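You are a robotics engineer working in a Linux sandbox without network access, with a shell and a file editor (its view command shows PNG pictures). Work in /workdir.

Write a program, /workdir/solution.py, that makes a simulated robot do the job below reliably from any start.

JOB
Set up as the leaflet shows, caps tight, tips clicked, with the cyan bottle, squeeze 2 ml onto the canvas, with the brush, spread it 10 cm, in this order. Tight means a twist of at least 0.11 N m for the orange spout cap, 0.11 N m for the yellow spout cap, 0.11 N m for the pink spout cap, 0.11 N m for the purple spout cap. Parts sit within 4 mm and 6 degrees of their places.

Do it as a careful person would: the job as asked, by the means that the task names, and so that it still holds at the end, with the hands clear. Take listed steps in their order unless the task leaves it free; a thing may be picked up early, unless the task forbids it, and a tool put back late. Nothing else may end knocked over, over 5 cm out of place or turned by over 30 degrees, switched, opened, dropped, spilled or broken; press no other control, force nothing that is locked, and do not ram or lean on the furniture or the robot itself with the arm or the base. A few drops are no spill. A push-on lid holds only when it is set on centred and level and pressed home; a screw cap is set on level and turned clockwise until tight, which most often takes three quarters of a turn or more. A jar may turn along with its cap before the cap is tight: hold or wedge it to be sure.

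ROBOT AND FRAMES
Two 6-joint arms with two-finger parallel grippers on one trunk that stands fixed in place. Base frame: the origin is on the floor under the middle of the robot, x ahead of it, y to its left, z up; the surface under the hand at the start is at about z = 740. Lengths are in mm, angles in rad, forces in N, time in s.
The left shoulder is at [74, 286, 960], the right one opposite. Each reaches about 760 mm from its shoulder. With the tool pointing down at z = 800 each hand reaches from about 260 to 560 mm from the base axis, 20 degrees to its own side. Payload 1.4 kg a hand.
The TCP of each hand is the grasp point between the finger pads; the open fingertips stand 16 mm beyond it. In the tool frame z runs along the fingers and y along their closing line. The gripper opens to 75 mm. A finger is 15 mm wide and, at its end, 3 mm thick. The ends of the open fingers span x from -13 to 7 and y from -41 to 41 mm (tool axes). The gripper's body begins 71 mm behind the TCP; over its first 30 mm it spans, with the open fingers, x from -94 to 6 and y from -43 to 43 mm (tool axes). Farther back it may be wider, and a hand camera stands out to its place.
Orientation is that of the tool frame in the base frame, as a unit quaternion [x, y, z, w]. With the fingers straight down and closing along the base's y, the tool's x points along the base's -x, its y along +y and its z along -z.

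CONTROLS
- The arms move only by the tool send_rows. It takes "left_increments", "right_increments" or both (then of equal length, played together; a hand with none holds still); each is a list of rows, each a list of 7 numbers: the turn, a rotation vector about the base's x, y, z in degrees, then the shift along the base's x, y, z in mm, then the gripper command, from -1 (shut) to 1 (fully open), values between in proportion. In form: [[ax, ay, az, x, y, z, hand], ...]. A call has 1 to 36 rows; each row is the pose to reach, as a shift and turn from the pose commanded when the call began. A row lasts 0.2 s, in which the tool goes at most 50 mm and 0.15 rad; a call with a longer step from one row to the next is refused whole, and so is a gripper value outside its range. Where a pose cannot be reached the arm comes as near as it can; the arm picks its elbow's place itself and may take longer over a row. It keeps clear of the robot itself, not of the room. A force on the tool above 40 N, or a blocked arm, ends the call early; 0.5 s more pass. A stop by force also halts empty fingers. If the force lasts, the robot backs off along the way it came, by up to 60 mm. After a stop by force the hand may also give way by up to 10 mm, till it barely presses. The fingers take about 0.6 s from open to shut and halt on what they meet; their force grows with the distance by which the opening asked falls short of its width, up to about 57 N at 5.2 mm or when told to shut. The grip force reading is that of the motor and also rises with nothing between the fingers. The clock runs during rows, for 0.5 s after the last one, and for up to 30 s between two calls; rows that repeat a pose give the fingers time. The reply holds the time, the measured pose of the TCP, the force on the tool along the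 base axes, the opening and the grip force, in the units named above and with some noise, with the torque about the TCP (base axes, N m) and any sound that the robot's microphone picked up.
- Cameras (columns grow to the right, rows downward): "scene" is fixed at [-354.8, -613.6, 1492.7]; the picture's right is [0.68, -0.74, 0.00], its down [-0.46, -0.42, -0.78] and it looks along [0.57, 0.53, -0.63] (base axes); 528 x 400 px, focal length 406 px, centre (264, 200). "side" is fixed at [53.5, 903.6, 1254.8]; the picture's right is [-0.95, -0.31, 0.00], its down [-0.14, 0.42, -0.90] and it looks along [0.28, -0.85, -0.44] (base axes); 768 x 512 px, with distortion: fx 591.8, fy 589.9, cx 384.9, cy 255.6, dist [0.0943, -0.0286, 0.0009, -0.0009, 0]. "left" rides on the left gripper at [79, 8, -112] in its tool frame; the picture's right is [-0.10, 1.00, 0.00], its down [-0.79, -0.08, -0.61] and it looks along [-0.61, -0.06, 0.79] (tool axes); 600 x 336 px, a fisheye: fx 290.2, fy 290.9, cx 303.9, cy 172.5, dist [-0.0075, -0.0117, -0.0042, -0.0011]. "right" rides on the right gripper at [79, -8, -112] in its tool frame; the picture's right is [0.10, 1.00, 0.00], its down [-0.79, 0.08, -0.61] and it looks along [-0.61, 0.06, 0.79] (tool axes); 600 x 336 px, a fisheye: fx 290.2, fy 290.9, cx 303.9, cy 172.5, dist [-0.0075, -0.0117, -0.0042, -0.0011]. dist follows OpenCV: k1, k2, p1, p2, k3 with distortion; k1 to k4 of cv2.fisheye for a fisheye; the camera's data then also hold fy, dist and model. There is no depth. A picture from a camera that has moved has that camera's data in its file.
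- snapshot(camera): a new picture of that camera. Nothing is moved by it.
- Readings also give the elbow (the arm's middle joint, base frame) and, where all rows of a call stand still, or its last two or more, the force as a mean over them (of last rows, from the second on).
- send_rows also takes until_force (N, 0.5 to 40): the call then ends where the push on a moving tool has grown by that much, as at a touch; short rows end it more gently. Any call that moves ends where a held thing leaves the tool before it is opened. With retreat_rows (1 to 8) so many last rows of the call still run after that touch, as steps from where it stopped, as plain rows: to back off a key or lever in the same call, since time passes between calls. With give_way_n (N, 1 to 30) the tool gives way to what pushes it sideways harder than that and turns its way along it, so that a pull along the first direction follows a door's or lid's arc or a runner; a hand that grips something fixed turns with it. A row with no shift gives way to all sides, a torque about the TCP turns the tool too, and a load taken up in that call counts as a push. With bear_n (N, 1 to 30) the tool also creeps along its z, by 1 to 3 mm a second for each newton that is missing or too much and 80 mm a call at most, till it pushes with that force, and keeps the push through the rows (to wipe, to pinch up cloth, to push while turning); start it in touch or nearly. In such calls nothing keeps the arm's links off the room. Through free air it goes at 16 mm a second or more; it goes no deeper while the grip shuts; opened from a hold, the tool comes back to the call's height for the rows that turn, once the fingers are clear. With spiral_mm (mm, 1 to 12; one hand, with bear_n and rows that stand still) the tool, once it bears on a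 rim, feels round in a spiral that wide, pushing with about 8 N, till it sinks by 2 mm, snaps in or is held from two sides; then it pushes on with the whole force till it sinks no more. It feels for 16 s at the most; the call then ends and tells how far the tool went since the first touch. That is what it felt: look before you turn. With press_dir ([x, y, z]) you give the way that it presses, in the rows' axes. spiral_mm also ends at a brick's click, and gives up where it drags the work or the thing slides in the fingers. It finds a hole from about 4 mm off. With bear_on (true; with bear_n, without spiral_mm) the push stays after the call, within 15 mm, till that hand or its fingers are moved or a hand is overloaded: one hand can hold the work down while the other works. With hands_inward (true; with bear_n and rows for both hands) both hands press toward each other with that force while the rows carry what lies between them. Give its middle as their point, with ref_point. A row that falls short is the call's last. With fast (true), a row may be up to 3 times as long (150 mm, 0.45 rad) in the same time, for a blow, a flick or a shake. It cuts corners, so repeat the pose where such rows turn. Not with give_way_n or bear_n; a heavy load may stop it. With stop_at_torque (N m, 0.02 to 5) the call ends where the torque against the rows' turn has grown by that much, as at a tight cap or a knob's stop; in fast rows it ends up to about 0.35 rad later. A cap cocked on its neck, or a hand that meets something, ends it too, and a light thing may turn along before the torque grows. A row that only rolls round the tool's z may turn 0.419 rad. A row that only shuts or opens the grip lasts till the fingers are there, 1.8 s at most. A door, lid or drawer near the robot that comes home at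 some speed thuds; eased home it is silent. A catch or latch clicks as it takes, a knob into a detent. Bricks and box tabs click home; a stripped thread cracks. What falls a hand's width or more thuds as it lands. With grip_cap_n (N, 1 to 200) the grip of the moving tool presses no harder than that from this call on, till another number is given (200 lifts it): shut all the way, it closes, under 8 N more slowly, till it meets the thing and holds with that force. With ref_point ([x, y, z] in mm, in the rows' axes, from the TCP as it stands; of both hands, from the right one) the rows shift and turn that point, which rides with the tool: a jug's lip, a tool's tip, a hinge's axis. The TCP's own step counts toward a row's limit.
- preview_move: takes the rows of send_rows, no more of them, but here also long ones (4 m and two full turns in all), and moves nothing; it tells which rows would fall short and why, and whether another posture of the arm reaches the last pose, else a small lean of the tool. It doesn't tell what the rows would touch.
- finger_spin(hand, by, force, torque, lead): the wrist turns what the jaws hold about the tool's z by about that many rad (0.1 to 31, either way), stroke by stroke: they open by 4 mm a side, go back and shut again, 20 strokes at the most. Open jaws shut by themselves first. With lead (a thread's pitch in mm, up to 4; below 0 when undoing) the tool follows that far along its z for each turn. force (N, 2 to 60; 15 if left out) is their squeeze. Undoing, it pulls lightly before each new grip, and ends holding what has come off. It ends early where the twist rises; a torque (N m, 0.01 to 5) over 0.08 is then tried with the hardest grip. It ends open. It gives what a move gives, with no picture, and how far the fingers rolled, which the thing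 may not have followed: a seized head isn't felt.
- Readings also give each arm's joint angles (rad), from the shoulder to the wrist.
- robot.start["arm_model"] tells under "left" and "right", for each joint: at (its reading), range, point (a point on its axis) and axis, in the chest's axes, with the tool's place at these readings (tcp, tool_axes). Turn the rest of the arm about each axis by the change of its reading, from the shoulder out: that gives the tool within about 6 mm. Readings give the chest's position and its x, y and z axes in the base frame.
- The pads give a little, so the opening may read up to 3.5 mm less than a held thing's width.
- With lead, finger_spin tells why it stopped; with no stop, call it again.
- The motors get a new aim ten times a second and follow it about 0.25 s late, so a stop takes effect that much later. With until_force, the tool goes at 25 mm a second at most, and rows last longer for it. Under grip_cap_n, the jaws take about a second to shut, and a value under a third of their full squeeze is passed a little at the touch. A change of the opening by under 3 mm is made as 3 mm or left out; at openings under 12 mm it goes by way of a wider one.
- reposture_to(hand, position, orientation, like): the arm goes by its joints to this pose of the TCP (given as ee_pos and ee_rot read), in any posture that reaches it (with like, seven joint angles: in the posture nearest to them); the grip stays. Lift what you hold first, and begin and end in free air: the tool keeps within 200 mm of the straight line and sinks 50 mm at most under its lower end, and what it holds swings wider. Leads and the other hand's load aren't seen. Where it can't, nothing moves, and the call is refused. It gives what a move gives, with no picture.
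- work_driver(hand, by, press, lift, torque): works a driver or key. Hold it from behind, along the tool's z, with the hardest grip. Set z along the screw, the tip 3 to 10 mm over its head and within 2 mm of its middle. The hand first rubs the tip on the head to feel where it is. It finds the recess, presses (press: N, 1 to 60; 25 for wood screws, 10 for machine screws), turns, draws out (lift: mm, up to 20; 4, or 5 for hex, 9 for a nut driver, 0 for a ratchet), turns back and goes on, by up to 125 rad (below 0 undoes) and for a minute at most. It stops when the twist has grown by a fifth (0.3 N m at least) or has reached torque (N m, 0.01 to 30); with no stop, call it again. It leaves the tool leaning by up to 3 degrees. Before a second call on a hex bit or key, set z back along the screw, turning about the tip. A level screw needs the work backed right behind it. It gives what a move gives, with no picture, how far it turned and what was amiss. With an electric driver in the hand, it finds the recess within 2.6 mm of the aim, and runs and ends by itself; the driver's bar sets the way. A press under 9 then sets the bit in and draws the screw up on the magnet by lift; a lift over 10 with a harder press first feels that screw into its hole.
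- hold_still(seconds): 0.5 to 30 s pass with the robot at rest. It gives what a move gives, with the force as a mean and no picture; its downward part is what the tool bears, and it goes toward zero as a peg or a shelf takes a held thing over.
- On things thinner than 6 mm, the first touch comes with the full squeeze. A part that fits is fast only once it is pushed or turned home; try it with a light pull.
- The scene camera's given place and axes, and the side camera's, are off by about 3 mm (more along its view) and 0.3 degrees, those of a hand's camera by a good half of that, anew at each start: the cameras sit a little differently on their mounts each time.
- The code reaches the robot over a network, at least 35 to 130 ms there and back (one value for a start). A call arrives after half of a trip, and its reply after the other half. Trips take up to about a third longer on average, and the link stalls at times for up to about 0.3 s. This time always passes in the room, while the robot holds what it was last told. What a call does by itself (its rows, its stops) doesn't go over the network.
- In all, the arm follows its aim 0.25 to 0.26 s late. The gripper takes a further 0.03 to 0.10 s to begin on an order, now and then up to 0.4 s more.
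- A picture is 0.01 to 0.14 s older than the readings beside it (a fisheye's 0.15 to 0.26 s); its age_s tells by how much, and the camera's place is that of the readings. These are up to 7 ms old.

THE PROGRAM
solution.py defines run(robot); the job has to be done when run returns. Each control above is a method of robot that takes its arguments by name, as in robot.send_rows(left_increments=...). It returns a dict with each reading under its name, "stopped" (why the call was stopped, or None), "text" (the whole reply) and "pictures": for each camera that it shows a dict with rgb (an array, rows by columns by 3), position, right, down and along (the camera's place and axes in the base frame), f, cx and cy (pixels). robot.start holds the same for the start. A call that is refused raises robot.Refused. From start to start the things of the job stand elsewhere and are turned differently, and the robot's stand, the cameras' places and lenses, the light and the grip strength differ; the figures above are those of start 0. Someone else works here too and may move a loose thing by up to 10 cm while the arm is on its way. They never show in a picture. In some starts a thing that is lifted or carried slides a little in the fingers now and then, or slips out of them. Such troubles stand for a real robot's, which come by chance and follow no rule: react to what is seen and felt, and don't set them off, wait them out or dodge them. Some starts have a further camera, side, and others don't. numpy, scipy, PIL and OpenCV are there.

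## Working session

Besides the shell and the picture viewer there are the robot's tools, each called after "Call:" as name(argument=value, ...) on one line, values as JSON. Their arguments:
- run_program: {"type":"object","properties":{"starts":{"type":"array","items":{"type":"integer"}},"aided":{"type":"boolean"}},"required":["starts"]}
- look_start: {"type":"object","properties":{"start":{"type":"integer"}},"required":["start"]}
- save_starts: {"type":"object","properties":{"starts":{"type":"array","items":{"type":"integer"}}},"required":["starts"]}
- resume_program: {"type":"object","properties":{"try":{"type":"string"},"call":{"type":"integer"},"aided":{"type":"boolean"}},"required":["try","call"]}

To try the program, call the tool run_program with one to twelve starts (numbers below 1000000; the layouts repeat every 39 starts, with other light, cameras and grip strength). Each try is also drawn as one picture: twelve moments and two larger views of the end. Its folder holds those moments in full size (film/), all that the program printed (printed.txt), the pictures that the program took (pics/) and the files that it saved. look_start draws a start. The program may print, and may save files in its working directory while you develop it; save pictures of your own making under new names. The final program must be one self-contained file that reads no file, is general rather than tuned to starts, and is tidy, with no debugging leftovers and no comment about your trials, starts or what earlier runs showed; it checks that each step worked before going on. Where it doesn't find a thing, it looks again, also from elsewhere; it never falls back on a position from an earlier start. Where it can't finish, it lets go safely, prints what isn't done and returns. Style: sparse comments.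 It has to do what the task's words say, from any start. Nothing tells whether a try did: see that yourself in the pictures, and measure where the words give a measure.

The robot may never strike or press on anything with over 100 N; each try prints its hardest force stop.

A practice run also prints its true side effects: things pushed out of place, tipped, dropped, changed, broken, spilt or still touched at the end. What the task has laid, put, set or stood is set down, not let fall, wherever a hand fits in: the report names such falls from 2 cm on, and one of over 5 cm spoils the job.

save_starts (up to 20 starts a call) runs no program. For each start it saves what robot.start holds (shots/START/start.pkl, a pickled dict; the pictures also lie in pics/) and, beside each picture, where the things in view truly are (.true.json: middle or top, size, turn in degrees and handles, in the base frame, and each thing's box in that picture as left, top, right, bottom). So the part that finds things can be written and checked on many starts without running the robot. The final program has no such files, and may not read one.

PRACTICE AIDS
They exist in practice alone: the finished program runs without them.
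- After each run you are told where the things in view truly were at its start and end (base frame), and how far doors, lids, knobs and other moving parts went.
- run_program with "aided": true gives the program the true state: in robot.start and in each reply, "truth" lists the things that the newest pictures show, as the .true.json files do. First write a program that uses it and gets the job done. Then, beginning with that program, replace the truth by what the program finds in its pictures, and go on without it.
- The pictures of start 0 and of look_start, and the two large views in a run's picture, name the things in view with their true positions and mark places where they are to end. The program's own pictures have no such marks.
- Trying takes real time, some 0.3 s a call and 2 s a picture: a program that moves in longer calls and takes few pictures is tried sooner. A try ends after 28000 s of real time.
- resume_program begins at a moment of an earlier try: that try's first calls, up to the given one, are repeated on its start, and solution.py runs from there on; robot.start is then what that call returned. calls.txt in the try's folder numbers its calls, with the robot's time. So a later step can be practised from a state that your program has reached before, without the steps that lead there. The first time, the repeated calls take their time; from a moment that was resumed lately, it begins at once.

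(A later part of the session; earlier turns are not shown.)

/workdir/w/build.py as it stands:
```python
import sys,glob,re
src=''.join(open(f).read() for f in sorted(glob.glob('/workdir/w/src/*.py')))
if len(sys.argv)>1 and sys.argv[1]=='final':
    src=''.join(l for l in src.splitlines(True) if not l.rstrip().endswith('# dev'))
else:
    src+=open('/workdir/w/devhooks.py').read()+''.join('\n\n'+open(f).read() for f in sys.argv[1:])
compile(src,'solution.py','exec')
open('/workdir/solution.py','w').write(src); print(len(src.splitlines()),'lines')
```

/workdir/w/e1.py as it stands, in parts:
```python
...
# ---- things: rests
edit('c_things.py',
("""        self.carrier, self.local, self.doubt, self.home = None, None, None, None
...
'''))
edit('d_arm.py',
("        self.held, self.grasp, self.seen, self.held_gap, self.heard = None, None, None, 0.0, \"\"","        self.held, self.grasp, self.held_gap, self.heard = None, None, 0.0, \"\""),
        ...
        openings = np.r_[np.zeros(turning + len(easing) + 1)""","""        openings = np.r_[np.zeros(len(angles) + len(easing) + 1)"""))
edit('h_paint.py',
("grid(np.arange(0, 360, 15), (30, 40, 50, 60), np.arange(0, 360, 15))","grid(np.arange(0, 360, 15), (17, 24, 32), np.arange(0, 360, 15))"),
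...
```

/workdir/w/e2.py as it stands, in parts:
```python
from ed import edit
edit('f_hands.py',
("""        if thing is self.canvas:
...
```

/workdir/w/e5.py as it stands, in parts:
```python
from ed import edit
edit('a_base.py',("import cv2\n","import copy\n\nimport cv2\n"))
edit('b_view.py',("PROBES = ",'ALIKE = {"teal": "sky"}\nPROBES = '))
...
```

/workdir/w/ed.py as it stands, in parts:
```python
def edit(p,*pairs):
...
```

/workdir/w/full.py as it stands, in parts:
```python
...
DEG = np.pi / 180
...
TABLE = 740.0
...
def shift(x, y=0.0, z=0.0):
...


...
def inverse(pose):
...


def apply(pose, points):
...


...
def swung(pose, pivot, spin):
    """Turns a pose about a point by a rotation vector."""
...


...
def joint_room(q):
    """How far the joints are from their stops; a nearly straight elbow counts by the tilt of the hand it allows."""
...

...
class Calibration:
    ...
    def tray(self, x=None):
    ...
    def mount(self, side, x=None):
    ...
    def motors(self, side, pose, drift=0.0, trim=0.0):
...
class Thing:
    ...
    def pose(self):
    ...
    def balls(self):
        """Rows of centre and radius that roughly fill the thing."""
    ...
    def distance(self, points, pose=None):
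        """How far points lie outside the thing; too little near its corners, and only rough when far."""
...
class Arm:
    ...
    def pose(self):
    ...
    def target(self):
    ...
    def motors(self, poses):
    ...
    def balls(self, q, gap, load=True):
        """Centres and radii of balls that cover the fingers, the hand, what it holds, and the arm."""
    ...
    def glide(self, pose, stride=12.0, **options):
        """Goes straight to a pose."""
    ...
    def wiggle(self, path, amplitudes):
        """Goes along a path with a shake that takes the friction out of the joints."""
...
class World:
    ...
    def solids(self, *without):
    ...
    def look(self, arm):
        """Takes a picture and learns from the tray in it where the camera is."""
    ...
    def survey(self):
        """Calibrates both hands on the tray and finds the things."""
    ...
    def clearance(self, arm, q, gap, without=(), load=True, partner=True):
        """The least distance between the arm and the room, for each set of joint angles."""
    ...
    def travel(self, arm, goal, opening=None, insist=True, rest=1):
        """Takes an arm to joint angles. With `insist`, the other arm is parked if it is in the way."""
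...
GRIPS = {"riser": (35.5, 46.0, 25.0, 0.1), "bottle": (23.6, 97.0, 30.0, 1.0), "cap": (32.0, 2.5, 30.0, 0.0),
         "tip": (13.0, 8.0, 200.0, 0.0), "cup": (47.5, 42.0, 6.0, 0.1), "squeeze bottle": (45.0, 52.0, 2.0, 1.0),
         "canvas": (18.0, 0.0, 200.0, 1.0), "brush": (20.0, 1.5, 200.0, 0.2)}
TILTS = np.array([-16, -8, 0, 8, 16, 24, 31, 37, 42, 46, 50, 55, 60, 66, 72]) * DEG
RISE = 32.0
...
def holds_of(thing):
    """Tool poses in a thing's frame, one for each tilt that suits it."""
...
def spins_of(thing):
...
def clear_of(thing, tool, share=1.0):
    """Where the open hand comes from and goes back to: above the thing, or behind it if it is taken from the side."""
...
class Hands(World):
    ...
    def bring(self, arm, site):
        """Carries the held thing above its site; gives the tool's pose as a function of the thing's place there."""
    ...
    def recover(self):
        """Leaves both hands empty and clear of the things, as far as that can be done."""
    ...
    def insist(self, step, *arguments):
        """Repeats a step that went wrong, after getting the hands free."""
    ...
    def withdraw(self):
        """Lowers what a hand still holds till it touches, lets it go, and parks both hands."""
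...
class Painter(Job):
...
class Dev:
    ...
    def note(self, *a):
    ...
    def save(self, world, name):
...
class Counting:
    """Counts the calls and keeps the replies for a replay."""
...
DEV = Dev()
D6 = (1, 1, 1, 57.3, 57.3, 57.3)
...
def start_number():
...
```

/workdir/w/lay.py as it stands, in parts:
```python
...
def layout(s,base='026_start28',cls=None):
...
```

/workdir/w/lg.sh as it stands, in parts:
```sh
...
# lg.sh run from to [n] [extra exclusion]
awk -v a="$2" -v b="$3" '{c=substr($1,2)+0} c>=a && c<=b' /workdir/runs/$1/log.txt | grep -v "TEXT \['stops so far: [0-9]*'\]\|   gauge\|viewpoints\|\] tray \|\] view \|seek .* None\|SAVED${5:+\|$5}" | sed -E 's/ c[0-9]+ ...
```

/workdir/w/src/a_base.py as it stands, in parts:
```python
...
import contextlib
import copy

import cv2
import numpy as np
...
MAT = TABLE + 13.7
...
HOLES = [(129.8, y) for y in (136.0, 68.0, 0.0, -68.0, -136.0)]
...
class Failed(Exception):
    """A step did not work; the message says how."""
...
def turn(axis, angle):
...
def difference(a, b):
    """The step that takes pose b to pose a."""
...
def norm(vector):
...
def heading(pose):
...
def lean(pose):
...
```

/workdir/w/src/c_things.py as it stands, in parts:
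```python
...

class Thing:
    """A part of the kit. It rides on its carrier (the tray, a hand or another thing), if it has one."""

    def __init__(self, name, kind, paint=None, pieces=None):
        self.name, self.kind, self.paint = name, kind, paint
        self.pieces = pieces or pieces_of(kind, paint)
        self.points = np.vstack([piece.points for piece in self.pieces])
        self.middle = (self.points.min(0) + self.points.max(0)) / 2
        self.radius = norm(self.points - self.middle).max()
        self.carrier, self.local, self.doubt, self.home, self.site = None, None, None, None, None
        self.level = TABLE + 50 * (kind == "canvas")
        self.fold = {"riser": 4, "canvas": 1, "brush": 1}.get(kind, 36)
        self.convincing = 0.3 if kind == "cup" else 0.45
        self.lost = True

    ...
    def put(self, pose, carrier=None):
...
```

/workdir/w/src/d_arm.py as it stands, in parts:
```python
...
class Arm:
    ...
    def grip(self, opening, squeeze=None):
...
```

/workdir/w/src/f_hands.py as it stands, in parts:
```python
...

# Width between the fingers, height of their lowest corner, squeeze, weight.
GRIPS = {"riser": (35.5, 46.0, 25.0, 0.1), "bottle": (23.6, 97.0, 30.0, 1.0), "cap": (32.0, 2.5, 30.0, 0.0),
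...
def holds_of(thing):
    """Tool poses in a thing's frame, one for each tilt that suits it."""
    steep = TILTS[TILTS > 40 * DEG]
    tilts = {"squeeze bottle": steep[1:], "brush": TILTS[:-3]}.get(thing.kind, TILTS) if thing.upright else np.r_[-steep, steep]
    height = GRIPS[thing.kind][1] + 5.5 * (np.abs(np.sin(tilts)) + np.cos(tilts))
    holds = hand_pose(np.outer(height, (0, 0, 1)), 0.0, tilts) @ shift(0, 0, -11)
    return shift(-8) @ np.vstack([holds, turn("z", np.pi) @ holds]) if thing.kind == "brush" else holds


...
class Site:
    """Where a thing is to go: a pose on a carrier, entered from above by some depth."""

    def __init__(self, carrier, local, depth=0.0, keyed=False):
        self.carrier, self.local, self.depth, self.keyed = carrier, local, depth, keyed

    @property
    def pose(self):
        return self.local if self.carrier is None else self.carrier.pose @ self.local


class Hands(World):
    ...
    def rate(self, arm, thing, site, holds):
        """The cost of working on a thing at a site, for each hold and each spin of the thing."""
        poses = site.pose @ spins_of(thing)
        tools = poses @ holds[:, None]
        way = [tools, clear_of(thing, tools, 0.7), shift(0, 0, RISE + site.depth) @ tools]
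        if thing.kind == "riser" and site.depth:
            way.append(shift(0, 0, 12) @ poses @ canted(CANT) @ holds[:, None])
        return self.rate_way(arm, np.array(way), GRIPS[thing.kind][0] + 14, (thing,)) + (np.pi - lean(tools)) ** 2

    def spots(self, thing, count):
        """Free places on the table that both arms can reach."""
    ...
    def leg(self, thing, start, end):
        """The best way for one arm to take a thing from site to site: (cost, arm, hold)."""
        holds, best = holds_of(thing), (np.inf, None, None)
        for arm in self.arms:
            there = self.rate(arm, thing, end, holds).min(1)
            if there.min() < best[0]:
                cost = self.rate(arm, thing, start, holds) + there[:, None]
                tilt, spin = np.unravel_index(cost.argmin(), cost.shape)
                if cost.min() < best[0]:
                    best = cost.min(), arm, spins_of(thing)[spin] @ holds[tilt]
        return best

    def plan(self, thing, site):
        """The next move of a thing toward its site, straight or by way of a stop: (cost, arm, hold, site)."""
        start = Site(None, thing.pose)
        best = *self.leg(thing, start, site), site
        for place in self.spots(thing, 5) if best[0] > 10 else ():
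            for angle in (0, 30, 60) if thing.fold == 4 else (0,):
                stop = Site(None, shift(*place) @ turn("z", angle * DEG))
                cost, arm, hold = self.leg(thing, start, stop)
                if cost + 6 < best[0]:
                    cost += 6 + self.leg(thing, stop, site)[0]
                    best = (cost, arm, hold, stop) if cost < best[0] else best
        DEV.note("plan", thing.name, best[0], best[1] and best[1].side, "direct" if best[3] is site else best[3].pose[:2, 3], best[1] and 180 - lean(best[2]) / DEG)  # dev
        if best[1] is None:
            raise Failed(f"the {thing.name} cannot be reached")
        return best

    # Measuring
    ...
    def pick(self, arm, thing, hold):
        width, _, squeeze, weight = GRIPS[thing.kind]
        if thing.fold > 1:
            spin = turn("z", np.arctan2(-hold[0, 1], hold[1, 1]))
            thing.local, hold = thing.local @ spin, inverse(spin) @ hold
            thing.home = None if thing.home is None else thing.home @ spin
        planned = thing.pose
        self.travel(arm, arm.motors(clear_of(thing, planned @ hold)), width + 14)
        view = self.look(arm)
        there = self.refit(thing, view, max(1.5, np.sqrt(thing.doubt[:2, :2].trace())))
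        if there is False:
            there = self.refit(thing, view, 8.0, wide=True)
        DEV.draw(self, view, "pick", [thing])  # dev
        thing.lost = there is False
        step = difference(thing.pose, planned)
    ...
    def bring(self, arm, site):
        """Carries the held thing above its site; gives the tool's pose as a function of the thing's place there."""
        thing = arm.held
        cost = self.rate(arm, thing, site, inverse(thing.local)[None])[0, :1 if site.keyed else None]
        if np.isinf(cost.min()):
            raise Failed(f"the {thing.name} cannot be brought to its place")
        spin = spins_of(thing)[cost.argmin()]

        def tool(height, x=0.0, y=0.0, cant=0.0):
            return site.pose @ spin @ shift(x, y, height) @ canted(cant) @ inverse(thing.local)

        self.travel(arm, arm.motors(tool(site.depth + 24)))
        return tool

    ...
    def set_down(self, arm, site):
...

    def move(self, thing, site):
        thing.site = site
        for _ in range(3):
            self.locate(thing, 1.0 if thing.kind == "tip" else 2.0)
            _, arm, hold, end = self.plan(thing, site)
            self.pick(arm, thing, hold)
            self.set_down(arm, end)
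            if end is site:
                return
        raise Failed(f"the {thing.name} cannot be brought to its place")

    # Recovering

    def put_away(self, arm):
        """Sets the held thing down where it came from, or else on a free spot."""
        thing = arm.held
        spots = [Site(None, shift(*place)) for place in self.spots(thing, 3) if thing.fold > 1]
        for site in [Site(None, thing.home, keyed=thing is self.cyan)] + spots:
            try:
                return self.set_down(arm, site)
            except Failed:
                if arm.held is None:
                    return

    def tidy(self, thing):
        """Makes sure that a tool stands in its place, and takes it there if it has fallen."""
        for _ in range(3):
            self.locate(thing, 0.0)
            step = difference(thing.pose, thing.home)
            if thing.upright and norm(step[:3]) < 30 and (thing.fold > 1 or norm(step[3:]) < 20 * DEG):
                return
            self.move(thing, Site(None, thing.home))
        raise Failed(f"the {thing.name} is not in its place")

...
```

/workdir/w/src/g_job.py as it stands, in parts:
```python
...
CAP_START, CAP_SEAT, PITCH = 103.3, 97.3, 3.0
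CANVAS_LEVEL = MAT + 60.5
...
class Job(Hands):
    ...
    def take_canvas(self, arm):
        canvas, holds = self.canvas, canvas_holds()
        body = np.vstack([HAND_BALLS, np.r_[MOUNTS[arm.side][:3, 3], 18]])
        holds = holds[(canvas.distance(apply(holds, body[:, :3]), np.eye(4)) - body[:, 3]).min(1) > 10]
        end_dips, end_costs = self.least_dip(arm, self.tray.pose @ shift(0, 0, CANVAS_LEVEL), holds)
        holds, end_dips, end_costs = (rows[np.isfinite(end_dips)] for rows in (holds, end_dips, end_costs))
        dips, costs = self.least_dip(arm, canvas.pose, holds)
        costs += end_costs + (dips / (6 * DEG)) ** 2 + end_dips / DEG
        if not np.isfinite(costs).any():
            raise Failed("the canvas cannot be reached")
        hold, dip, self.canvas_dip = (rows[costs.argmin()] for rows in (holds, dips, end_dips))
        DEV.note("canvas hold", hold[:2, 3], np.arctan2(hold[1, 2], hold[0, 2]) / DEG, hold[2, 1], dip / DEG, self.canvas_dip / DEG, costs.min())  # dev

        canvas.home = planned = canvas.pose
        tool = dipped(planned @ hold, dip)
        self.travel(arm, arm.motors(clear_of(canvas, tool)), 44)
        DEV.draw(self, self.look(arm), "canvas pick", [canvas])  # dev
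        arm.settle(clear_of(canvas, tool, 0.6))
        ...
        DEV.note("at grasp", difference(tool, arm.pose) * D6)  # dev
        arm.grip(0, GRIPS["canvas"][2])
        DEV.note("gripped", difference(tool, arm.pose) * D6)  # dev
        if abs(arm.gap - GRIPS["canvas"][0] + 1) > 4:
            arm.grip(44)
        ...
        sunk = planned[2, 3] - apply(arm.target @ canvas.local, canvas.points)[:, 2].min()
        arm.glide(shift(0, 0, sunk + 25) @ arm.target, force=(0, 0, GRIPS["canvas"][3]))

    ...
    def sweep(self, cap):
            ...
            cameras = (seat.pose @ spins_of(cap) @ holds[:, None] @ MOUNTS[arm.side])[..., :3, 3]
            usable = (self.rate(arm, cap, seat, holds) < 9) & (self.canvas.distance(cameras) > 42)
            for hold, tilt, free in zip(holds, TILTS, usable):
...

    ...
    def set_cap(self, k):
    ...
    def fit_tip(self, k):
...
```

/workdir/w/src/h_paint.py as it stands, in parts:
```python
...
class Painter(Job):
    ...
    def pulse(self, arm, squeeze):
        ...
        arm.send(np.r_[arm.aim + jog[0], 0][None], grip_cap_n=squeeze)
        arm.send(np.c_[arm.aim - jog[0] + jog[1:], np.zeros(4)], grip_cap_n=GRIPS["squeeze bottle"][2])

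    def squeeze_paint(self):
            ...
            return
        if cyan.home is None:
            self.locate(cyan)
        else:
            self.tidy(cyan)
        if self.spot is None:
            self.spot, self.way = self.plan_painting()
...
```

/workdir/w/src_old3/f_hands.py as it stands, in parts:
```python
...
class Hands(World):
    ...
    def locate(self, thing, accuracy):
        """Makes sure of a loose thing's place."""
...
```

```bash
cd /workdir/w; sed -i 's/self.canvas.distance(cameras) > 42/self.canvas.distance(cameras) > 32/' src/g_job.py; cat > t64.py <<'EOF'
from lay import *
DEV.note=lambda *a:None
for s,name in (3,'pink cap'),(25,'pink cap'),(28,'yellow tip'),(34,'cyan bottle'):
    w,m=layout(s); t=[x for x in w.things if x.name==name][0]; arm=w.arms[1]
    print(s,name,t.pose[:3,3],'in leaflet',apply(inverse(w.room[1].pose),t.pose[:3,3]),'tray',apply(inverse(w.tray.pose),t.pose[:3,3]))
    for tilt,hold in zip(TILTS,holds_of(t)):
        tools=t.pose@spins_of(t)@hold; way=np.array([tools,clear_of(t,tools,0.7),shift(0,0,RISE)@tools]); q=arm.motors(way); room=joint_room(q).min(0)
        if (room>0).any():
            g=np.flatnonzero(room>0); c=w.clearance(arm,q[:,g].reshape(-1,6),GRIPS[t.kind][0]+14,(t,),False,False).reshape(3,-1).min(0); i=g[c.argmax()]
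            C,R=arm.balls(q[0,i][None],GRIPS[t.kind][0]+14,False); who=min([( (o.distance(C)-R).min().round(1),o.name) for o in w.solids(t)+w.room]+[((C[...,2]-R-TABLE)[...,8:].min().round(1),'table')])
            print('  tilt %.0f n %d best clearance %.1f room %.3f'%(tilt/DEG,len(g),c.max(),room[i]),who)
        elif tilt>40*DEG: print('  tilt %.0f room %.3f'%(tilt/DEG,room.max()))
EOF
python t64.py | sed 's/np.float64//g'
```

```text
3 pink cap [ 740.25 -106.83  740.  ] in leaflet [[  14.24 -264.02    0.  ]] tray [[ 261.85 -156.73  740.  ]]
  tilt 42 room -0.265
  tilt 46 room -0.265
  tilt 50 room -0.265
  tilt 55 n 4 best clearance -0.8 room 0.028 ((-0.8), 'table')
  tilt 60 n 6 best clearance -13.9 room 0.083 ((-13.9), 'table')
  tilt 66 n 7 best clearance -29.6 room 0.004 ((-29.6), 'table')
  tilt 72 n 8 best clearance -45.2 room 0.041 ((-45.2), 'table')
25 pink cap [ 785.55 -439.19  740.  ] in leaflet [[  44.48 -363.86    0.  ]] tray [[ 257.15 -439.09  740.  ]]
  tilt 42 room -0.265
  tilt 46 room -0.265
  tilt 50 room -0.265
  tilt 55 room -0.265
  tilt 60 room -0.265
  tilt 66 n 3 best clearance -29.6 room 0.006 ((-29.6), 'table')
  tilt 72 n 5 best clearance -45.2 room 0.007 ((-45.2), 'table')
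28 yellow tip [ 655.76 -155.06  740.  ] in leaflet [[ -62.69 -134.43    0.  ]] tray [[ 177.36 -254.96  740.  ]]
  tilt 31 n 5 best clearance -19.6 room 0.020 ((-19.6), 'cyan bottle')
  tilt 37 n 9 best clearance -14.1 room 0.003 ((-14.1), 'cyan bottle')
  tilt 42 n 10 best clearance -15.6 room 0.063 ((-15.6), 'cyan bottle')
  tilt 46 n 11 best clearance -8.3 room 0.018 ((-8.3), 'cyan bottle')
  tilt 50 n 12 best clearance -8.3 room 0.054 ((-8.3), 'cyan bottle')
  tilt 55 n 12 best clearance -9.0 room 0.097 ((-9.0), 'tray')
  tilt 60 n 12 best clearance -11.4 room 0.256 ((-11.4), 'cyan bottle')
  tilt 66 n 13 best clearance -24.1 room 0.020 ((-24.1), 'table')
  tilt 72 n 13 best clearance -39.7 room 0.167 ((-39.7), 'table')
34 cyan bottle [703.98 -36.18 740.  ] in leaflet [[-60.18 -78.02   0.  ]] tray [[225.58 -86.08 740.  ]]
  tilt 0 n 5 best clearance 14.8 room 0.031 ((14.8), 'tray')
  tilt 8 n 7 best clearance 17.6 room 0.043 ((17.6), 'tray')
  tilt 16 n 8 best clearance 19.9 room 0.030 ((19.9), 'table')
  tilt 24 n 9 best clearance 4.3 room 0.078 ((4.3), 'table')
```

Call:
look_start(start=25)

```text
t: 0.0
left_ee_pos: [327.0, 80.6, 962.4]
left_ee_rot: [0.0, 1.0, -0.002, 0.007]
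left_ft_force: [0.6, 0.1, 0.5]
left_wrist_torque: [0.02, 0.01, 0.01]
left_finger_gap: 75.0
left_grip_force: 0.0
left_joint angles: [0.616, 0.41, 0.0, 1.396, 1.323, 1.576, 0.616]
left_elbow: [162.0, 228.1, 1201.9]
right_ee_pos: [282.8, -177.5, 1025.0]
right_ee_rot: [0.001, 1.0, 0.004, 0.001]
right_ft_force: [0.7, 0.6, -0.6]
right_wrist_torque: [-0.01, 0.01, 0.02]
right_finger_gap: 75.0
right_grip_force: 0.0
right_joint angles: [0.426, 0.089, 0.0, 1.553, 1.494, 1.564, 0.428]
right_elbow: [99.9, -281.9, 1222.9]
chest position: [0.1, -0.1, 959.9]
chest axes: [[1.0, 0.0, 0.0], [0.0, 1.0, 0.0], [0.0, 0.0, 1.0]]
pictures: runs/027_start25/pics/000_scene.png, runs/027_start25/pics/000_right.png, runs/027_start25/pics/000_left.png, runs/027_start25/pics/000_side.png
```

View /workdir/runs/027_start25/pics/000_scene.png

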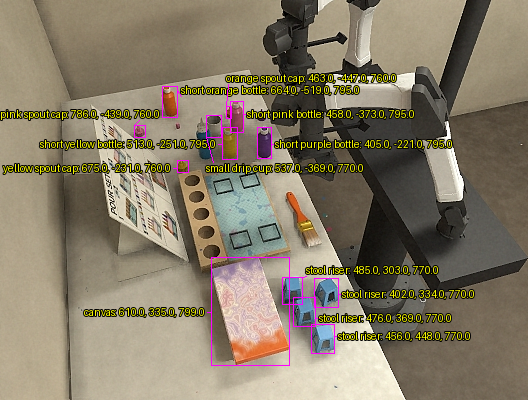

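```bash
cd /workdir/w; grep -n "GRIPS" src/*.py | cut -c1-170; cat > e3.py <<'EOF'
from ed import edit
import re
edit('a_base.py',("import copy\n","import copy\nfrom collections import namedtuple\n"))
edit('f_hands.py',("# Width between the fingers","TILTS = ",""))
edit('c_things.py',("class Thing:",'''# The height is that of the fingers' lowest corner; squeeze and weight are in N.
Grip = namedtuple("Grip", "width height squeeze weight")
GRIPS = {"riser": Grip(35.5, 46.0, 25.0, 0.1), "bottle": Grip(23.6, 97.0, 30.0, 1.0), "cap": Grip(32.0, 2.5, 30.0, 0.0),
         "spout": Grip(6.4, 32.0, 20.0, 0.0), "tip": Grip(13.0, 8.0, 200.0, 0.0), "cup": Grip(47.5, 42.0, 6.0, 0.1),
         "squeeze bottle": Grip(45.0, 52.0, 2.0, 1.0), "canvas": Grip(18.0, 0.0, 200.0, 1.0), "brush": Grip(20.0, 1.5, 200.0, 0.2)}


class Thing:'''),
("        self.name, self.kind, self.paint = name, kind, paint\n","        self.name, self.kind, self.paint, self.grip = name, kind, paint, GRIPS.get(kind)\n"))
edit('f_hands.py',
("GRIPS[thing.kind][1]","thing.grip.height"),("GRIPS[thing.kind][0]","thing.grip.width"),("GRIPS[thing.kind]","thing.grip"),
("        if thing.fold > 1:\n            spin = turn","        if thing.kind == \"riser\":\n            spin = turn"),
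("            thing.home = None if thing.home is None else thing.home @ spin\n",""),
("""            there = self.rate(arm, thing, end, holds).min(1)
            if there.min() < best[0]:
                cost = self.rate(arm, thing, start, holds) + there[:, None]
""","""            there = self.rate(arm, thing, end, holds)
            if there.min() < best[0]:
                cost = self.rate(arm, thing, start, holds) + np.minimum(there, there.min(1)[:, None] + 15 * end.keyed)
"""),
("""        if best[1] is None:
            raise Failed(f"the {thing.name} cannot be reached")
        return best
""","""        return best
"""),
("inverse(thing.local)[None])[0, :1 if site.keyed else None]","inverse(thing.local)[None])[0] + 15 * site.keyed * (np.arange(thing.fold) > 0)"),
("entered from above by some depth.\"\"\"","entered from above by some depth. If keyed, its heading counts.\"\"\""),
("    def move(self, thing, site):","    # Recovering",'''    def set_aside(self, thing):
        """Takes a thing to a free spot; tells whether a hand could."""
        stops = [Site(None, shift(*place) @ turn("z", heading(thing.pose)), keyed=True) for place in self.spots(thing, 4)]
        legs = [(*self.leg(thing, Site(None, thing.pose), stop), stop) for stop in stops]
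        _, arm, hold, stop = min(legs, key=lambda leg: leg[0], default=[None] * 4)
        DEV.note("set aside", thing.name, _, arm and arm.side, arm and 180 - lean(hold) / DEG)  # dev
        if arm is not None:
            self.pick(arm, thing, hold)
            self.set_down(arm, stop)
        return arm is not None

    def get_at(self, thing, site):
        """Frees a thing that no hand can take: moves a neighbour aside, or fetches a far cap by its spout."""
        loose = [other for other in self.things if other is not thing and other.carrier is None and other.fold > 1 and not other.lost]
        for other in sorted(loose, key=lambda other: norm(other.pose[:2, 3] - thing.pose[:2, 3]))[:4]:
            place, other.local = other.local, None
            helps = np.isfinite(self.plan(thing, site)[0])
            other.local = place
            if helps and self.set_aside(other):
                return
        thing.grip = GRIPS["spout" if thing.kind == "cap" else thing.kind]
        if not self.set_aside(thing):
            raise Failed(f"the {thing.name} cannot be reached")

    def move(self, thing, site):
        thing.site = site
        for _ in range(4):
            thing.grip = GRIPS[thing.kind]
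            self.locate(thing, 1.0 if thing.kind == "tip" else 2.0)
            _, arm, hold, end = self.plan(thing, site)
            if arm is None:
                self.get_at(thing, site)
                continue
            self.pick(arm, thing, hold)
            self.set_down(arm, end)
            if end is site:
                return
        raise Failed(f"the {thing.name} cannot be brought to its place")

'''),
("Site(None, thing.home, keyed=thing is self.cyan)","Site(None, thing.home, keyed=True)"),
("self.move(thing, Site(None, thing.home))","self.move(thing, Site(None, thing.home, keyed=True))"))
edit('g_job.py',('GRIPS["canvas"][2]','canvas.grip.squeeze'),('GRIPS["canvas"][0]','canvas.grip.width'),('GRIPS["canvas"][3]','canvas.grip.weight'))
edit('h_paint.py',('GRIPS["squeeze bottle"][2]','self.cyan.grip.squeeze'),
("""        if cyan.home is None:
            self.locate(cyan)
        else:
            self.tidy(cyan)
""","""        self.locate(cyan)
        if cyan.home is not None:
            self.tidy(cyan)
"""))
edit('d_arm.py',("[:3, 3], 18]])","[:3, 3], 16]])"))
EOF
python e3.py; cat > t65.py <<'EOF'
from lay import *
for s,name in (3,'pink cap'),(25,'pink cap'),(28,'yellow tip'):
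    w,m=layout(s); t=[x for x in w.things if x.name==name][0]
    DEV.note=lambda *a: print(*a) if a[0] in('plan','set aside') else None
    w.canvas.put(w.tray.pose@shift(0,0,CANVAS_LEVEL),w.tray)
    for k in range(4): w.bottles[k].put(w.tray.pose@shift(*HOLES[k],MAT),w.tray)
    for k in range(4 if t.kind=='tip' else 2): w.caps[k].put(w.bottles[k].pose@shift(0,0,CAP_SEAT),w.bottles[k])
    try: w.set_cap(2) if t.kind=='cap' else (w.fit_tip(1), w.tidy(w.cyan), print(difference(w.cyan.pose,w.cyan.home)*D6))
    except Failed as e: print('FAILED',e)
EOF
python t65.py
```

```text
src/f_hands.py:6:GRIPS = {"riser": (35.5, 46.0, 25.0, 0.1), "bottle": (23.6, 97.0, 30.0, 1.0), "cap": (32.0, 2.5, 30.0, 0.0),
src/f_hands.py:18:    height = GRIPS[thing.kind][1] + 5.5 * (np.abs(np.sin(tilts)) + np.cos(tilts))
src/f_hands.py:75:        return self.rate_way(arm, np.array(way), GRIPS[thing.kind][0] + 14, (thing,)) + (np.pi - lean(tools)) ** 2
src/f_hands.py:163:        width, _, squeeze, weight = GRIPS[thing.kind]
src/f_hands.py:291:        arm.grip(GRIPS[thing.kind][0] + 12)
src/g_job.py:83:        arm.grip(0, GRIPS["canvas"][2])
src/g_job.py:85:        if abs(arm.gap - GRIPS["canvas"][0] + 1) > 4:
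src/g_job.py:91:        arm.glide(shift(0, 0, sunk + 25) @ arm.target, force=(0, 0, GRIPS["canvas"][3]))
src/h_paint.py:90:        arm.send(np.c_[arm.aim - jog[0] + jog[1:], np.zeros(4)], grip_cap_n=GRIPS["squeeze bottle"][2])
plan pink cap 25.814091990866736 right direct 54.999999999999986
plan pink cap inf None direct None
plan pink cap inf None direct None
plan pink cap inf None direct None
plan pink cap inf None direct None
plan pink cap inf None direct None
set aside pink cap 31.067587142870476 right 66.0
FAILED the fingers missed the pink cap
plan yellow tip inf None direct None
plan yellow tip 9.731615597438767 right [ 428.4 -140.1] 42.0
set aside cyan bottle 1.4542784304477345 right 46.0
plan yellow tip 9.788902276675818 right [ 368.4 -110.1] 42.0
plan yellow tip 2.162075283929778 left direct 42.0
plan cyan bottle 1.4541484308773165 right direct 46.0
[ 0.09  0.01  0.    0.    0.   -0.  ]
```

```bash
cd /workdir/w; cat > y7.py <<'EOF'
def drop(w, arm, tilt, height, about=(1, 0, 0)):
    thing = arm.held
    pose = swung(arm.target, apply(thing.pose, thing.middle)[0], arm.target[:3, :3] @ np.array(about) * tilt * DEG)
    low = apply(pose @ thing.local, thing.points)[:, 2].min() - TABLE
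    arm.glide(shift(0, 0, 40) @ arm.target)
    arm.glide(shift(0, 0, height - low) @ pose)
    arm.grip(70)
    arm.glide(shift(0, 0, 40) @ arm.target)
    arm.grip(0)


def probe(w, arm, tool):
    w.travel(arm, arm.motors(shift(0, 0, 25) @ tool), 20)
    w.look(arm)
    for z in np.arange(6, -16, -3):
        arm.wiggle(np.tile(arm.motors(shift(0, 0, z) @ tool), (8, 1)), np.linspace(2.0, 0.5, 8))
        DEV.note("PROBE", z, "camera", (arm.pose @ w.calibration.mount(arm.side))[2, 3] - TABLE, "tcp", arm.pose[2, 3] - TABLE, "tilt", 180 - lean(arm.pose) / DEG)
    arm.glide(shift(0, 0, 40) @ arm.target)


def run(robot):
    w = Painter(Counting(robot)); w.survey(); DEV.save(w, "survey")
    s = start_number()
    if s in (25, 3):
        cap = w.caps[2]; pose = cap.pose
        if s == 25: cap.grip = GRIPS["spout"]
        w.locate(cap)
        try: w.insist(w.set_aside, cap)
        except Failed as e: DEV.note("GAVE UP", e)
        w.locate(cap, 0.0); DEV.note("RESULT", cap.pose[:3, 3], DEV.true(cap))
        cap.grip = GRIPS["spout"]; cap.put(pose); _, arm, hold = w.leg(cap, Site(None, pose), Site(None, pose))
        tools = pose @ spins_of(cap) @ holds_of(cap)[-2]; cap.local = None
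        probe(w, arm, tools[joint_room(arm.motors(tools)).argmax()])
    else:
        for thing in w.risers[0], w.caps[0], w.tips[1], w.cup, w.cyan, w.caps[1], w.tips[2]:
            DEV.note("STEP", thing.name)
            try:
                w.locate(thing)
                stop = Site(None, shift(*w.spots(thing, 1)[0]))
                _, arm, hold = w.leg(thing, Site(None, thing.pose), stop)
                w.pick(arm, thing, hold)
                w.bring(arm, stop)
                try: drop(w, arm, 55, 25, (0, -1, 0) if 180 - lean(arm.pose) / DEG < 20 else (0, 1, 0))
                except Failed as e: DEV.note("TROUBLE", e); w.recover()
                DEV.save(w, "dropped_" + thing.name.replace(" ", "_"))
                w.insist(w.move, thing, Site(None, thing.home, keyed=True))
                w.locate(thing, 0.0); DEV.note("RESULT", thing.name, thing.pose[:3, 3], lean(thing.pose) / DEG, DEV.true(thing))
            except Failed as e:
                DEV.note("GAVE UP", thing.name, e); w.recover()
    w.withdraw()
EOF
python build.py y7.py
```

```text
2447 lines
```

Call:
run_program(starts=[25,3,0,6], aided=true)

```text
start 25: the program crashed; ended at 112 s after 41 calls; force stops 0; side effects: pour pink cap is still touched; picture: runs/028_start25/film.png
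truly, at the start (base frame, mm): stool riser middle [485.0, 303.0, 770.0], turned -10.0 degrees; stool riser middle [456.0, 448.0, 770.0], turned 85.0 degrees; stool riser middle [476.0, 369.0, 770.0], turned -92.0 degrees; stool riser middle [402.0, 334.0, 770.0], turned -169.0 degrees; canvas middle [610.0, 335.0, 799.0], turned -90.0 degrees; short orange bottle middle [664.0, -519.0, 795.0], turned -150.0 degrees; short yellow bottle middle [513.0, -251.0, 795.0], turned -171.0 degrees; short pink bottle middle [458.0, -373.0, 795.0], turned 114.0 degrees; short purple bottle middle [405.0, -221.0, 795.0], turned 19.0 degrees; small drip cup middle [537.0, -369.0, 770.0], turned 126.0 degrees; orange spout cap middle [463.0, -447.0, 760.0], turned 20.0 degrees; orange spout tip middle [369.0, -131.0, 749.0], turned 69.0 degrees; yellow spout cap middle [675.0, -231.0, 760.0], turned 42.0 degrees; yellow spout tip middle [405.0, -149.0, 749.0], turned -13.0 degrees; pink spout cap middle [786.0, -439.0, 760.0], turned -127.0 degrees; pink spout tip middle [655.0, -434.0, 749.0], turned 175.0 degrees
truly, at the end (base frame, mm): stool riser middle [485.0, 303.0, 770.0], turned -10.0 degrees; stool riser middle [456.0, 448.0, 770.0], turned 85.0 degrees; stool riser middle [476.0, 369.0, 770.0], turned -92.0 degrees; stool riser middle [402.0, 334.0, 770.0], turned -169.0 degrees; canvas middle [610.0, 335.0, 799.0], turned -90.0 degrees; short orange bottle middle [664.0, -519.0, 795.0], turned -150.0 degrees; short yellow bottle middle [513.0, -251.0, 795.0], turned -171.0 degrees; short pink bottle middle [458.0, -373.0, 795.0], turned 114.0 degrees; short purple bottle middle [405.0, -221.0, 795.0], turned 19.0 degrees; small drip cup middle [537.0, -369.0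, 770.0], turned 126.0 degrees; orange spout tip middle [369.0, -131.0, 749.0], turned 69.0 degrees; yellow spout cap middle [675.0, -231.0, 760.0], turned 42.0 degrees; yellow spout tip middle [405.0, -149.0, 749.0], turned -13.0 degrees; pink spout cap middle [786.0, -438.0, 787.0], turned -127.0 degrees; pink spout tip middle [655.0, -434.0, 749.0], turned 175.0 degrees; purple spout cap middle [362.0, -399.0, 760.0], turned 100.0 degrees
Traceback (most recent call last):
  File "solution.py", line 2430, in run
    probe(w, arm, tools[joint_room(arm.motors(tools)).argmax()])
    ~~~~~^^^^^^^^^^^^^^^^^^^^^^^^^^^^^^^^^^^^^^^^^^^^^^^^^^^^^^^
  File "solution.py", line 2410, in probe
    w.travel(arm, arm.motors(shift(0, 0, 25) @ tool), 20)
    ~~~~~~~~^^^^^^^^^^^^^^^^^^^^^^^^^^^^^^^^^^^^^^^^^^^^^
  File "solution.py", line 1430, in travel
    crowded = insist and self.clearance(arm, goal[None], gap, [self.tray, *self.things])[0] < 25
                         ~~~~~~~~~~~~~~^^^^^^^^^^^^^^^^^^^^^^^^^^^^^^^^^^^^^^^^^^^^^^^^^
  File "solution.py", line 1376, in clearance
    centres, radii = arm.balls(q, gap, load)
                     ~~~~~~~~~^^^^^^^^^^^^^^
  File "solution.py", line 917, in balls
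    hand = np.vstack([hand, np.c_[apply(self.held.local, filling[:, :3]), filling[:, 3]]])
                                  ~~~~~^^^^^^^^^^^^^^^^^^^^^^^^^^^^^^^^^
  File "solution.py", line 62, in apply
    return np.atleast_2d(points) @ np.swapaxes(pose[..., :3, :3], -1, -2) + pose[..., None, :3, 3]
                                               ~~~~^^^^^^^^^^^^^
TypeError: 'NoneType' object is not subscriptable

start 3: the program ran to its end; ended at 143 s after 53 calls; force stops 0; side effects: none; picture: runs/028_start3/film.png
truly, at the start (base frame, mm): stool riser middle [510.0, 563.0, 770.0], turned -86.0 degrees; stool riser middle [425.0, 348.0, 770.0], turned -174.0 degrees; stool riser middle [340.0, 416.0, 770.0], turned 134.0 degrees; stool riser middle [341.0, 239.0, 770.0], turned 38.0 degrees; canvas middle [560.0, 385.0, 799.0], turned -90.0 degrees; short orange bottle middle [382.0, -184.0, 795.0], turned 40.0 degrees; short yellow bottle middle [442.0, -255.0, 795.0], turned -96.0 degrees; short pink bottle middle [442.0, -469.0, 795.0], turned -1.0 degrees; short purple bottle middle [368.0, -313.0, 795.0], turned 124.0 degrees; small drip cup middle [520.0, -390.0, 770.0], turned 28.0 degrees; orange spout cap middle [656.0, -289.0, 760.0], turned 148.0 degrees; orange spout tip middle [534.0, -226.0, 749.0], turned -61.0 degrees; yellow spout cap middle [369.0, -474.0, 760.0], turned 24.0 degrees; yellow spout tip middle [584.0, -339.0, 749.0], turned -135.0 degrees; pink spout cap middle [740.0, -107.0, 760.0], turned -134.0 degrees; pink spout tip middle [546.0, -193.0, 749.0], turned -105.0 degrees
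truly, at the end (base frame, mm): stool riser middle [510.0, 563.0, 770.0], turned -86.0 degrees; stool riser middle [425.0, 348.0, 770.0], turned -174.0 degrees; stool riser middle [340.0, 416.0, 770.0], turned 134.0 degrees; stool riser middle [341.0, 239.0, 770.0], turned 38.0 degrees; canvas middle [560.0, 385.0, 799.0], turned -90.0 degrees; short orange bottle middle [382.0, -184.0, 795.0], turned 40.0 degrees; short yellow bottle middle [442.0, -255.0, 795.0], turned -96.0 degrees; short pink bottle middle [442.0, -469.0, 795.0], turned -1.0 degrees; short purple bottle middle [368.0, -313.0, 795.0], turned 124.0 degrees; small drip cup middle [520.0, -390.0, 770.0], turned 28.0 degrees; orange spout cap middle [656.0, -289.0, 760.0], turned 148.0 degrees; orange spout tip middle [534.0, -226.0, 749.0], turned -61.0 degrees; yellow spout cap middle [369.0, -474.0, 760.0], turned 24.0 degrees; yellow spout tip middle [584.0, -339.0, 749.0], turned -135.0 degrees; pink spout cap middle [309.0, 171.0, 760.0], turned -84.0 degrees; pink spout tip middle [546.0, -193.0, 749.0], turned -105.0 degrees

start 0: the program ran to its end; ended at 519 s after 201 calls; force stops 0; side effects: none; picture: runs/028_start0/film.png
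truly, at the start (base frame, mm): stool riser middle [231.0, 431.0, 770.0], turned -58.0 degrees; stool riser middle [282.0, 268.0, 770.0], turned -108.0 degrees; stool riser middle [311.0, 349.0, 770.0], turned 72.0 degrees; stool riser middle [321.0, 455.0, 770.0], turned 154.0 degrees; canvas middle [460.0, 335.0, 799.0], turned -90.0 degrees; short orange bottle middle [313.0, -545.0, 795.0], turned -40.0 degrees; short yellow bottle middle [398.0, -519.0, 795.0], turned -51.0 degrees; short pink bottle middle [431.0, -245.0, 795.0], turned 34.0 degrees; short purple bottle middle [326.0, -455.0, 795.0], turned -96.0 degrees; small drip cup middle [424.0, -338.0, 770.0], turned 16.0 degrees; orange spout cap middle [219.0, -121.0, 760.0], turned 81.0 degrees; orange spout tip middle [492.0, -219.0, 749.0], turned 100.0 degrees; yellow spout cap middle [542.0, -370.0, 760.0], turned 168.0 degrees; yellow spout tip middle [536.0, -257.0, 749.0], turned 67.0 degrees; pink spout cap middle [241.0, -281.0, 760.0], turned 160.0 degrees; pink spout tip middle [220.0, -212.0, 749.0], turned -64.0 degrees
truly, at the end (base frame, mm): stool riser middle [231.0, 431.0, 770.0], turned -58.0 degrees; stool riser middle [283.0, 268.0, 770.0], turned -108.0 degrees; stool riser middle [311.0, 349.0, 770.0], turned 72.0 degrees; stool riser middle [321.0, 455.0, 770.0], turned 154.0 degrees; canvas middle [460.0, 335.0, 799.0], turned -90.0 degrees; short orange bottle middle [313.0, -545.0, 795.0], turned -40.0 degrees; short yellow bottle middle [398.0, -519.0, 795.0], turned -51.0 degrees; short pink bottle middle [431.0, -245.0, 795.0], turned 34.0 degrees; short purple bottle middle [326.0, -455.0, 795.0], turned -96.0 degrees; small drip cup middle [181.0, -82.0, 770.0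], turned 140.0 degrees; orange spout cap middle [266.0, -196.0, 760.0], turned 40.0 degrees; orange spout tip middle [492.0, -219.0, 749.0], turned 100.0 degrees; yellow spout cap middle [542.0, -370.0, 760.0], turned 168.0 degrees; yellow spout tip middle [536.0, -257.0, 749.0], turned 67.0 degrees; pink spout cap middle [241.0, -281.0, 760.0], turned 160.0 degrees; pink spout tip middle [220.0, -212.0, 749.0], turned -64.0 degrees

start 6: the program ran to its end; ended at 106 s after 38 calls; force stops 0; side effects: pour riser on the floor; picture: runs/028_start6/film.png
truly, at the start (base frame, mm): stool riser middle [383.0, 389.0, 770.0], turned 70.0 degrees; stool riser middle [359.0, 271.0, 770.0], turned -171.0 degrees; stool riser middle [308.0, 363.0, 770.0], turned -88.0 degrees; stool riser middle [276.0, 242.0, 770.0], turned 153.0 degrees; canvas middle [510.0, 335.0, 799.0], turned -90.0 degrees; short orange bottle middle [383.0, -299.0, 795.0], turned -6.0 degrees; short yellow bottle middle [454.0, -339.0, 795.0], turned 79.0 degrees; short pink bottle middle [448.0, -467.0, 795.0], turned 32.0 degrees; short purple bottle middle [632.0, -247.0, 795.0], turned -133.0 degrees; small drip cup middle [530.0, -308.0, 770.0], turned -3.0 degrees; orange spout cap middle [398.0, -238.0, 760.0], turned 104.0 degrees; orange spout tip middle [258.0, -476.0, 749.0], turned 10.0 degrees; yellow spout cap middle [638.0, -393.0, 760.0], turned -91.0 degrees; yellow spout tip middle [303.0, -479.0, 749.0], turned 98.0 degrees; pink spout cap middle [227.0, -349.0, 760.0], turned -116.0 degrees; pink spout tip middle [478.0, -235.0, 749.0], turned 96.0 degrees
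truly, at the end (base frame, mm): stool riser middle [383.0, 389.0, 770.0], turned 70.0 degrees; stool riser middle [359.0, 271.0, 770.0], turned -171.0 degrees; stool riser middle [308.0, 363.0, 770.0], turned -88.0 degrees; stool riser middle [186.0, 558.0, 20.0], turned 21.0 degrees; canvas middle [510.0, 335.0, 799.0], turned -90.0 degrees; short orange bottle middle [383.0, -299.0, 795.0], turned -6.0 degrees; short yellow bottle middle [454.0, -339.0, 795.0], turned 79.0 degrees; short pink bottle middle [448.0, -467.0, 795.0], turned 32.0 degrees; short purple bottle middle [632.0, -247.0, 795.0], turned -133.0 degrees; small drip cup middle [530.0, -308.0, 770.0], turned -3.0 degrees; orange spout cap middle [398.0, -238.0, 760.0], turned 104.0 degrees; orange spout tip middle [258.0, -476.0, 749.0], turned 10.0 degrees; yellow spout cap middle [638.0, -393.0, 760.0], turned -91.0 degrees; yellow spout tip middle [303.0, -479.0, 749.0], turned 98.0 degrees; pink spout cap middle [227.0, -349.0, 760.0], turned -116.0 degrees; pink spout tip middle [478.0, -235.0, 749.0], turned 96.0 degrees
```

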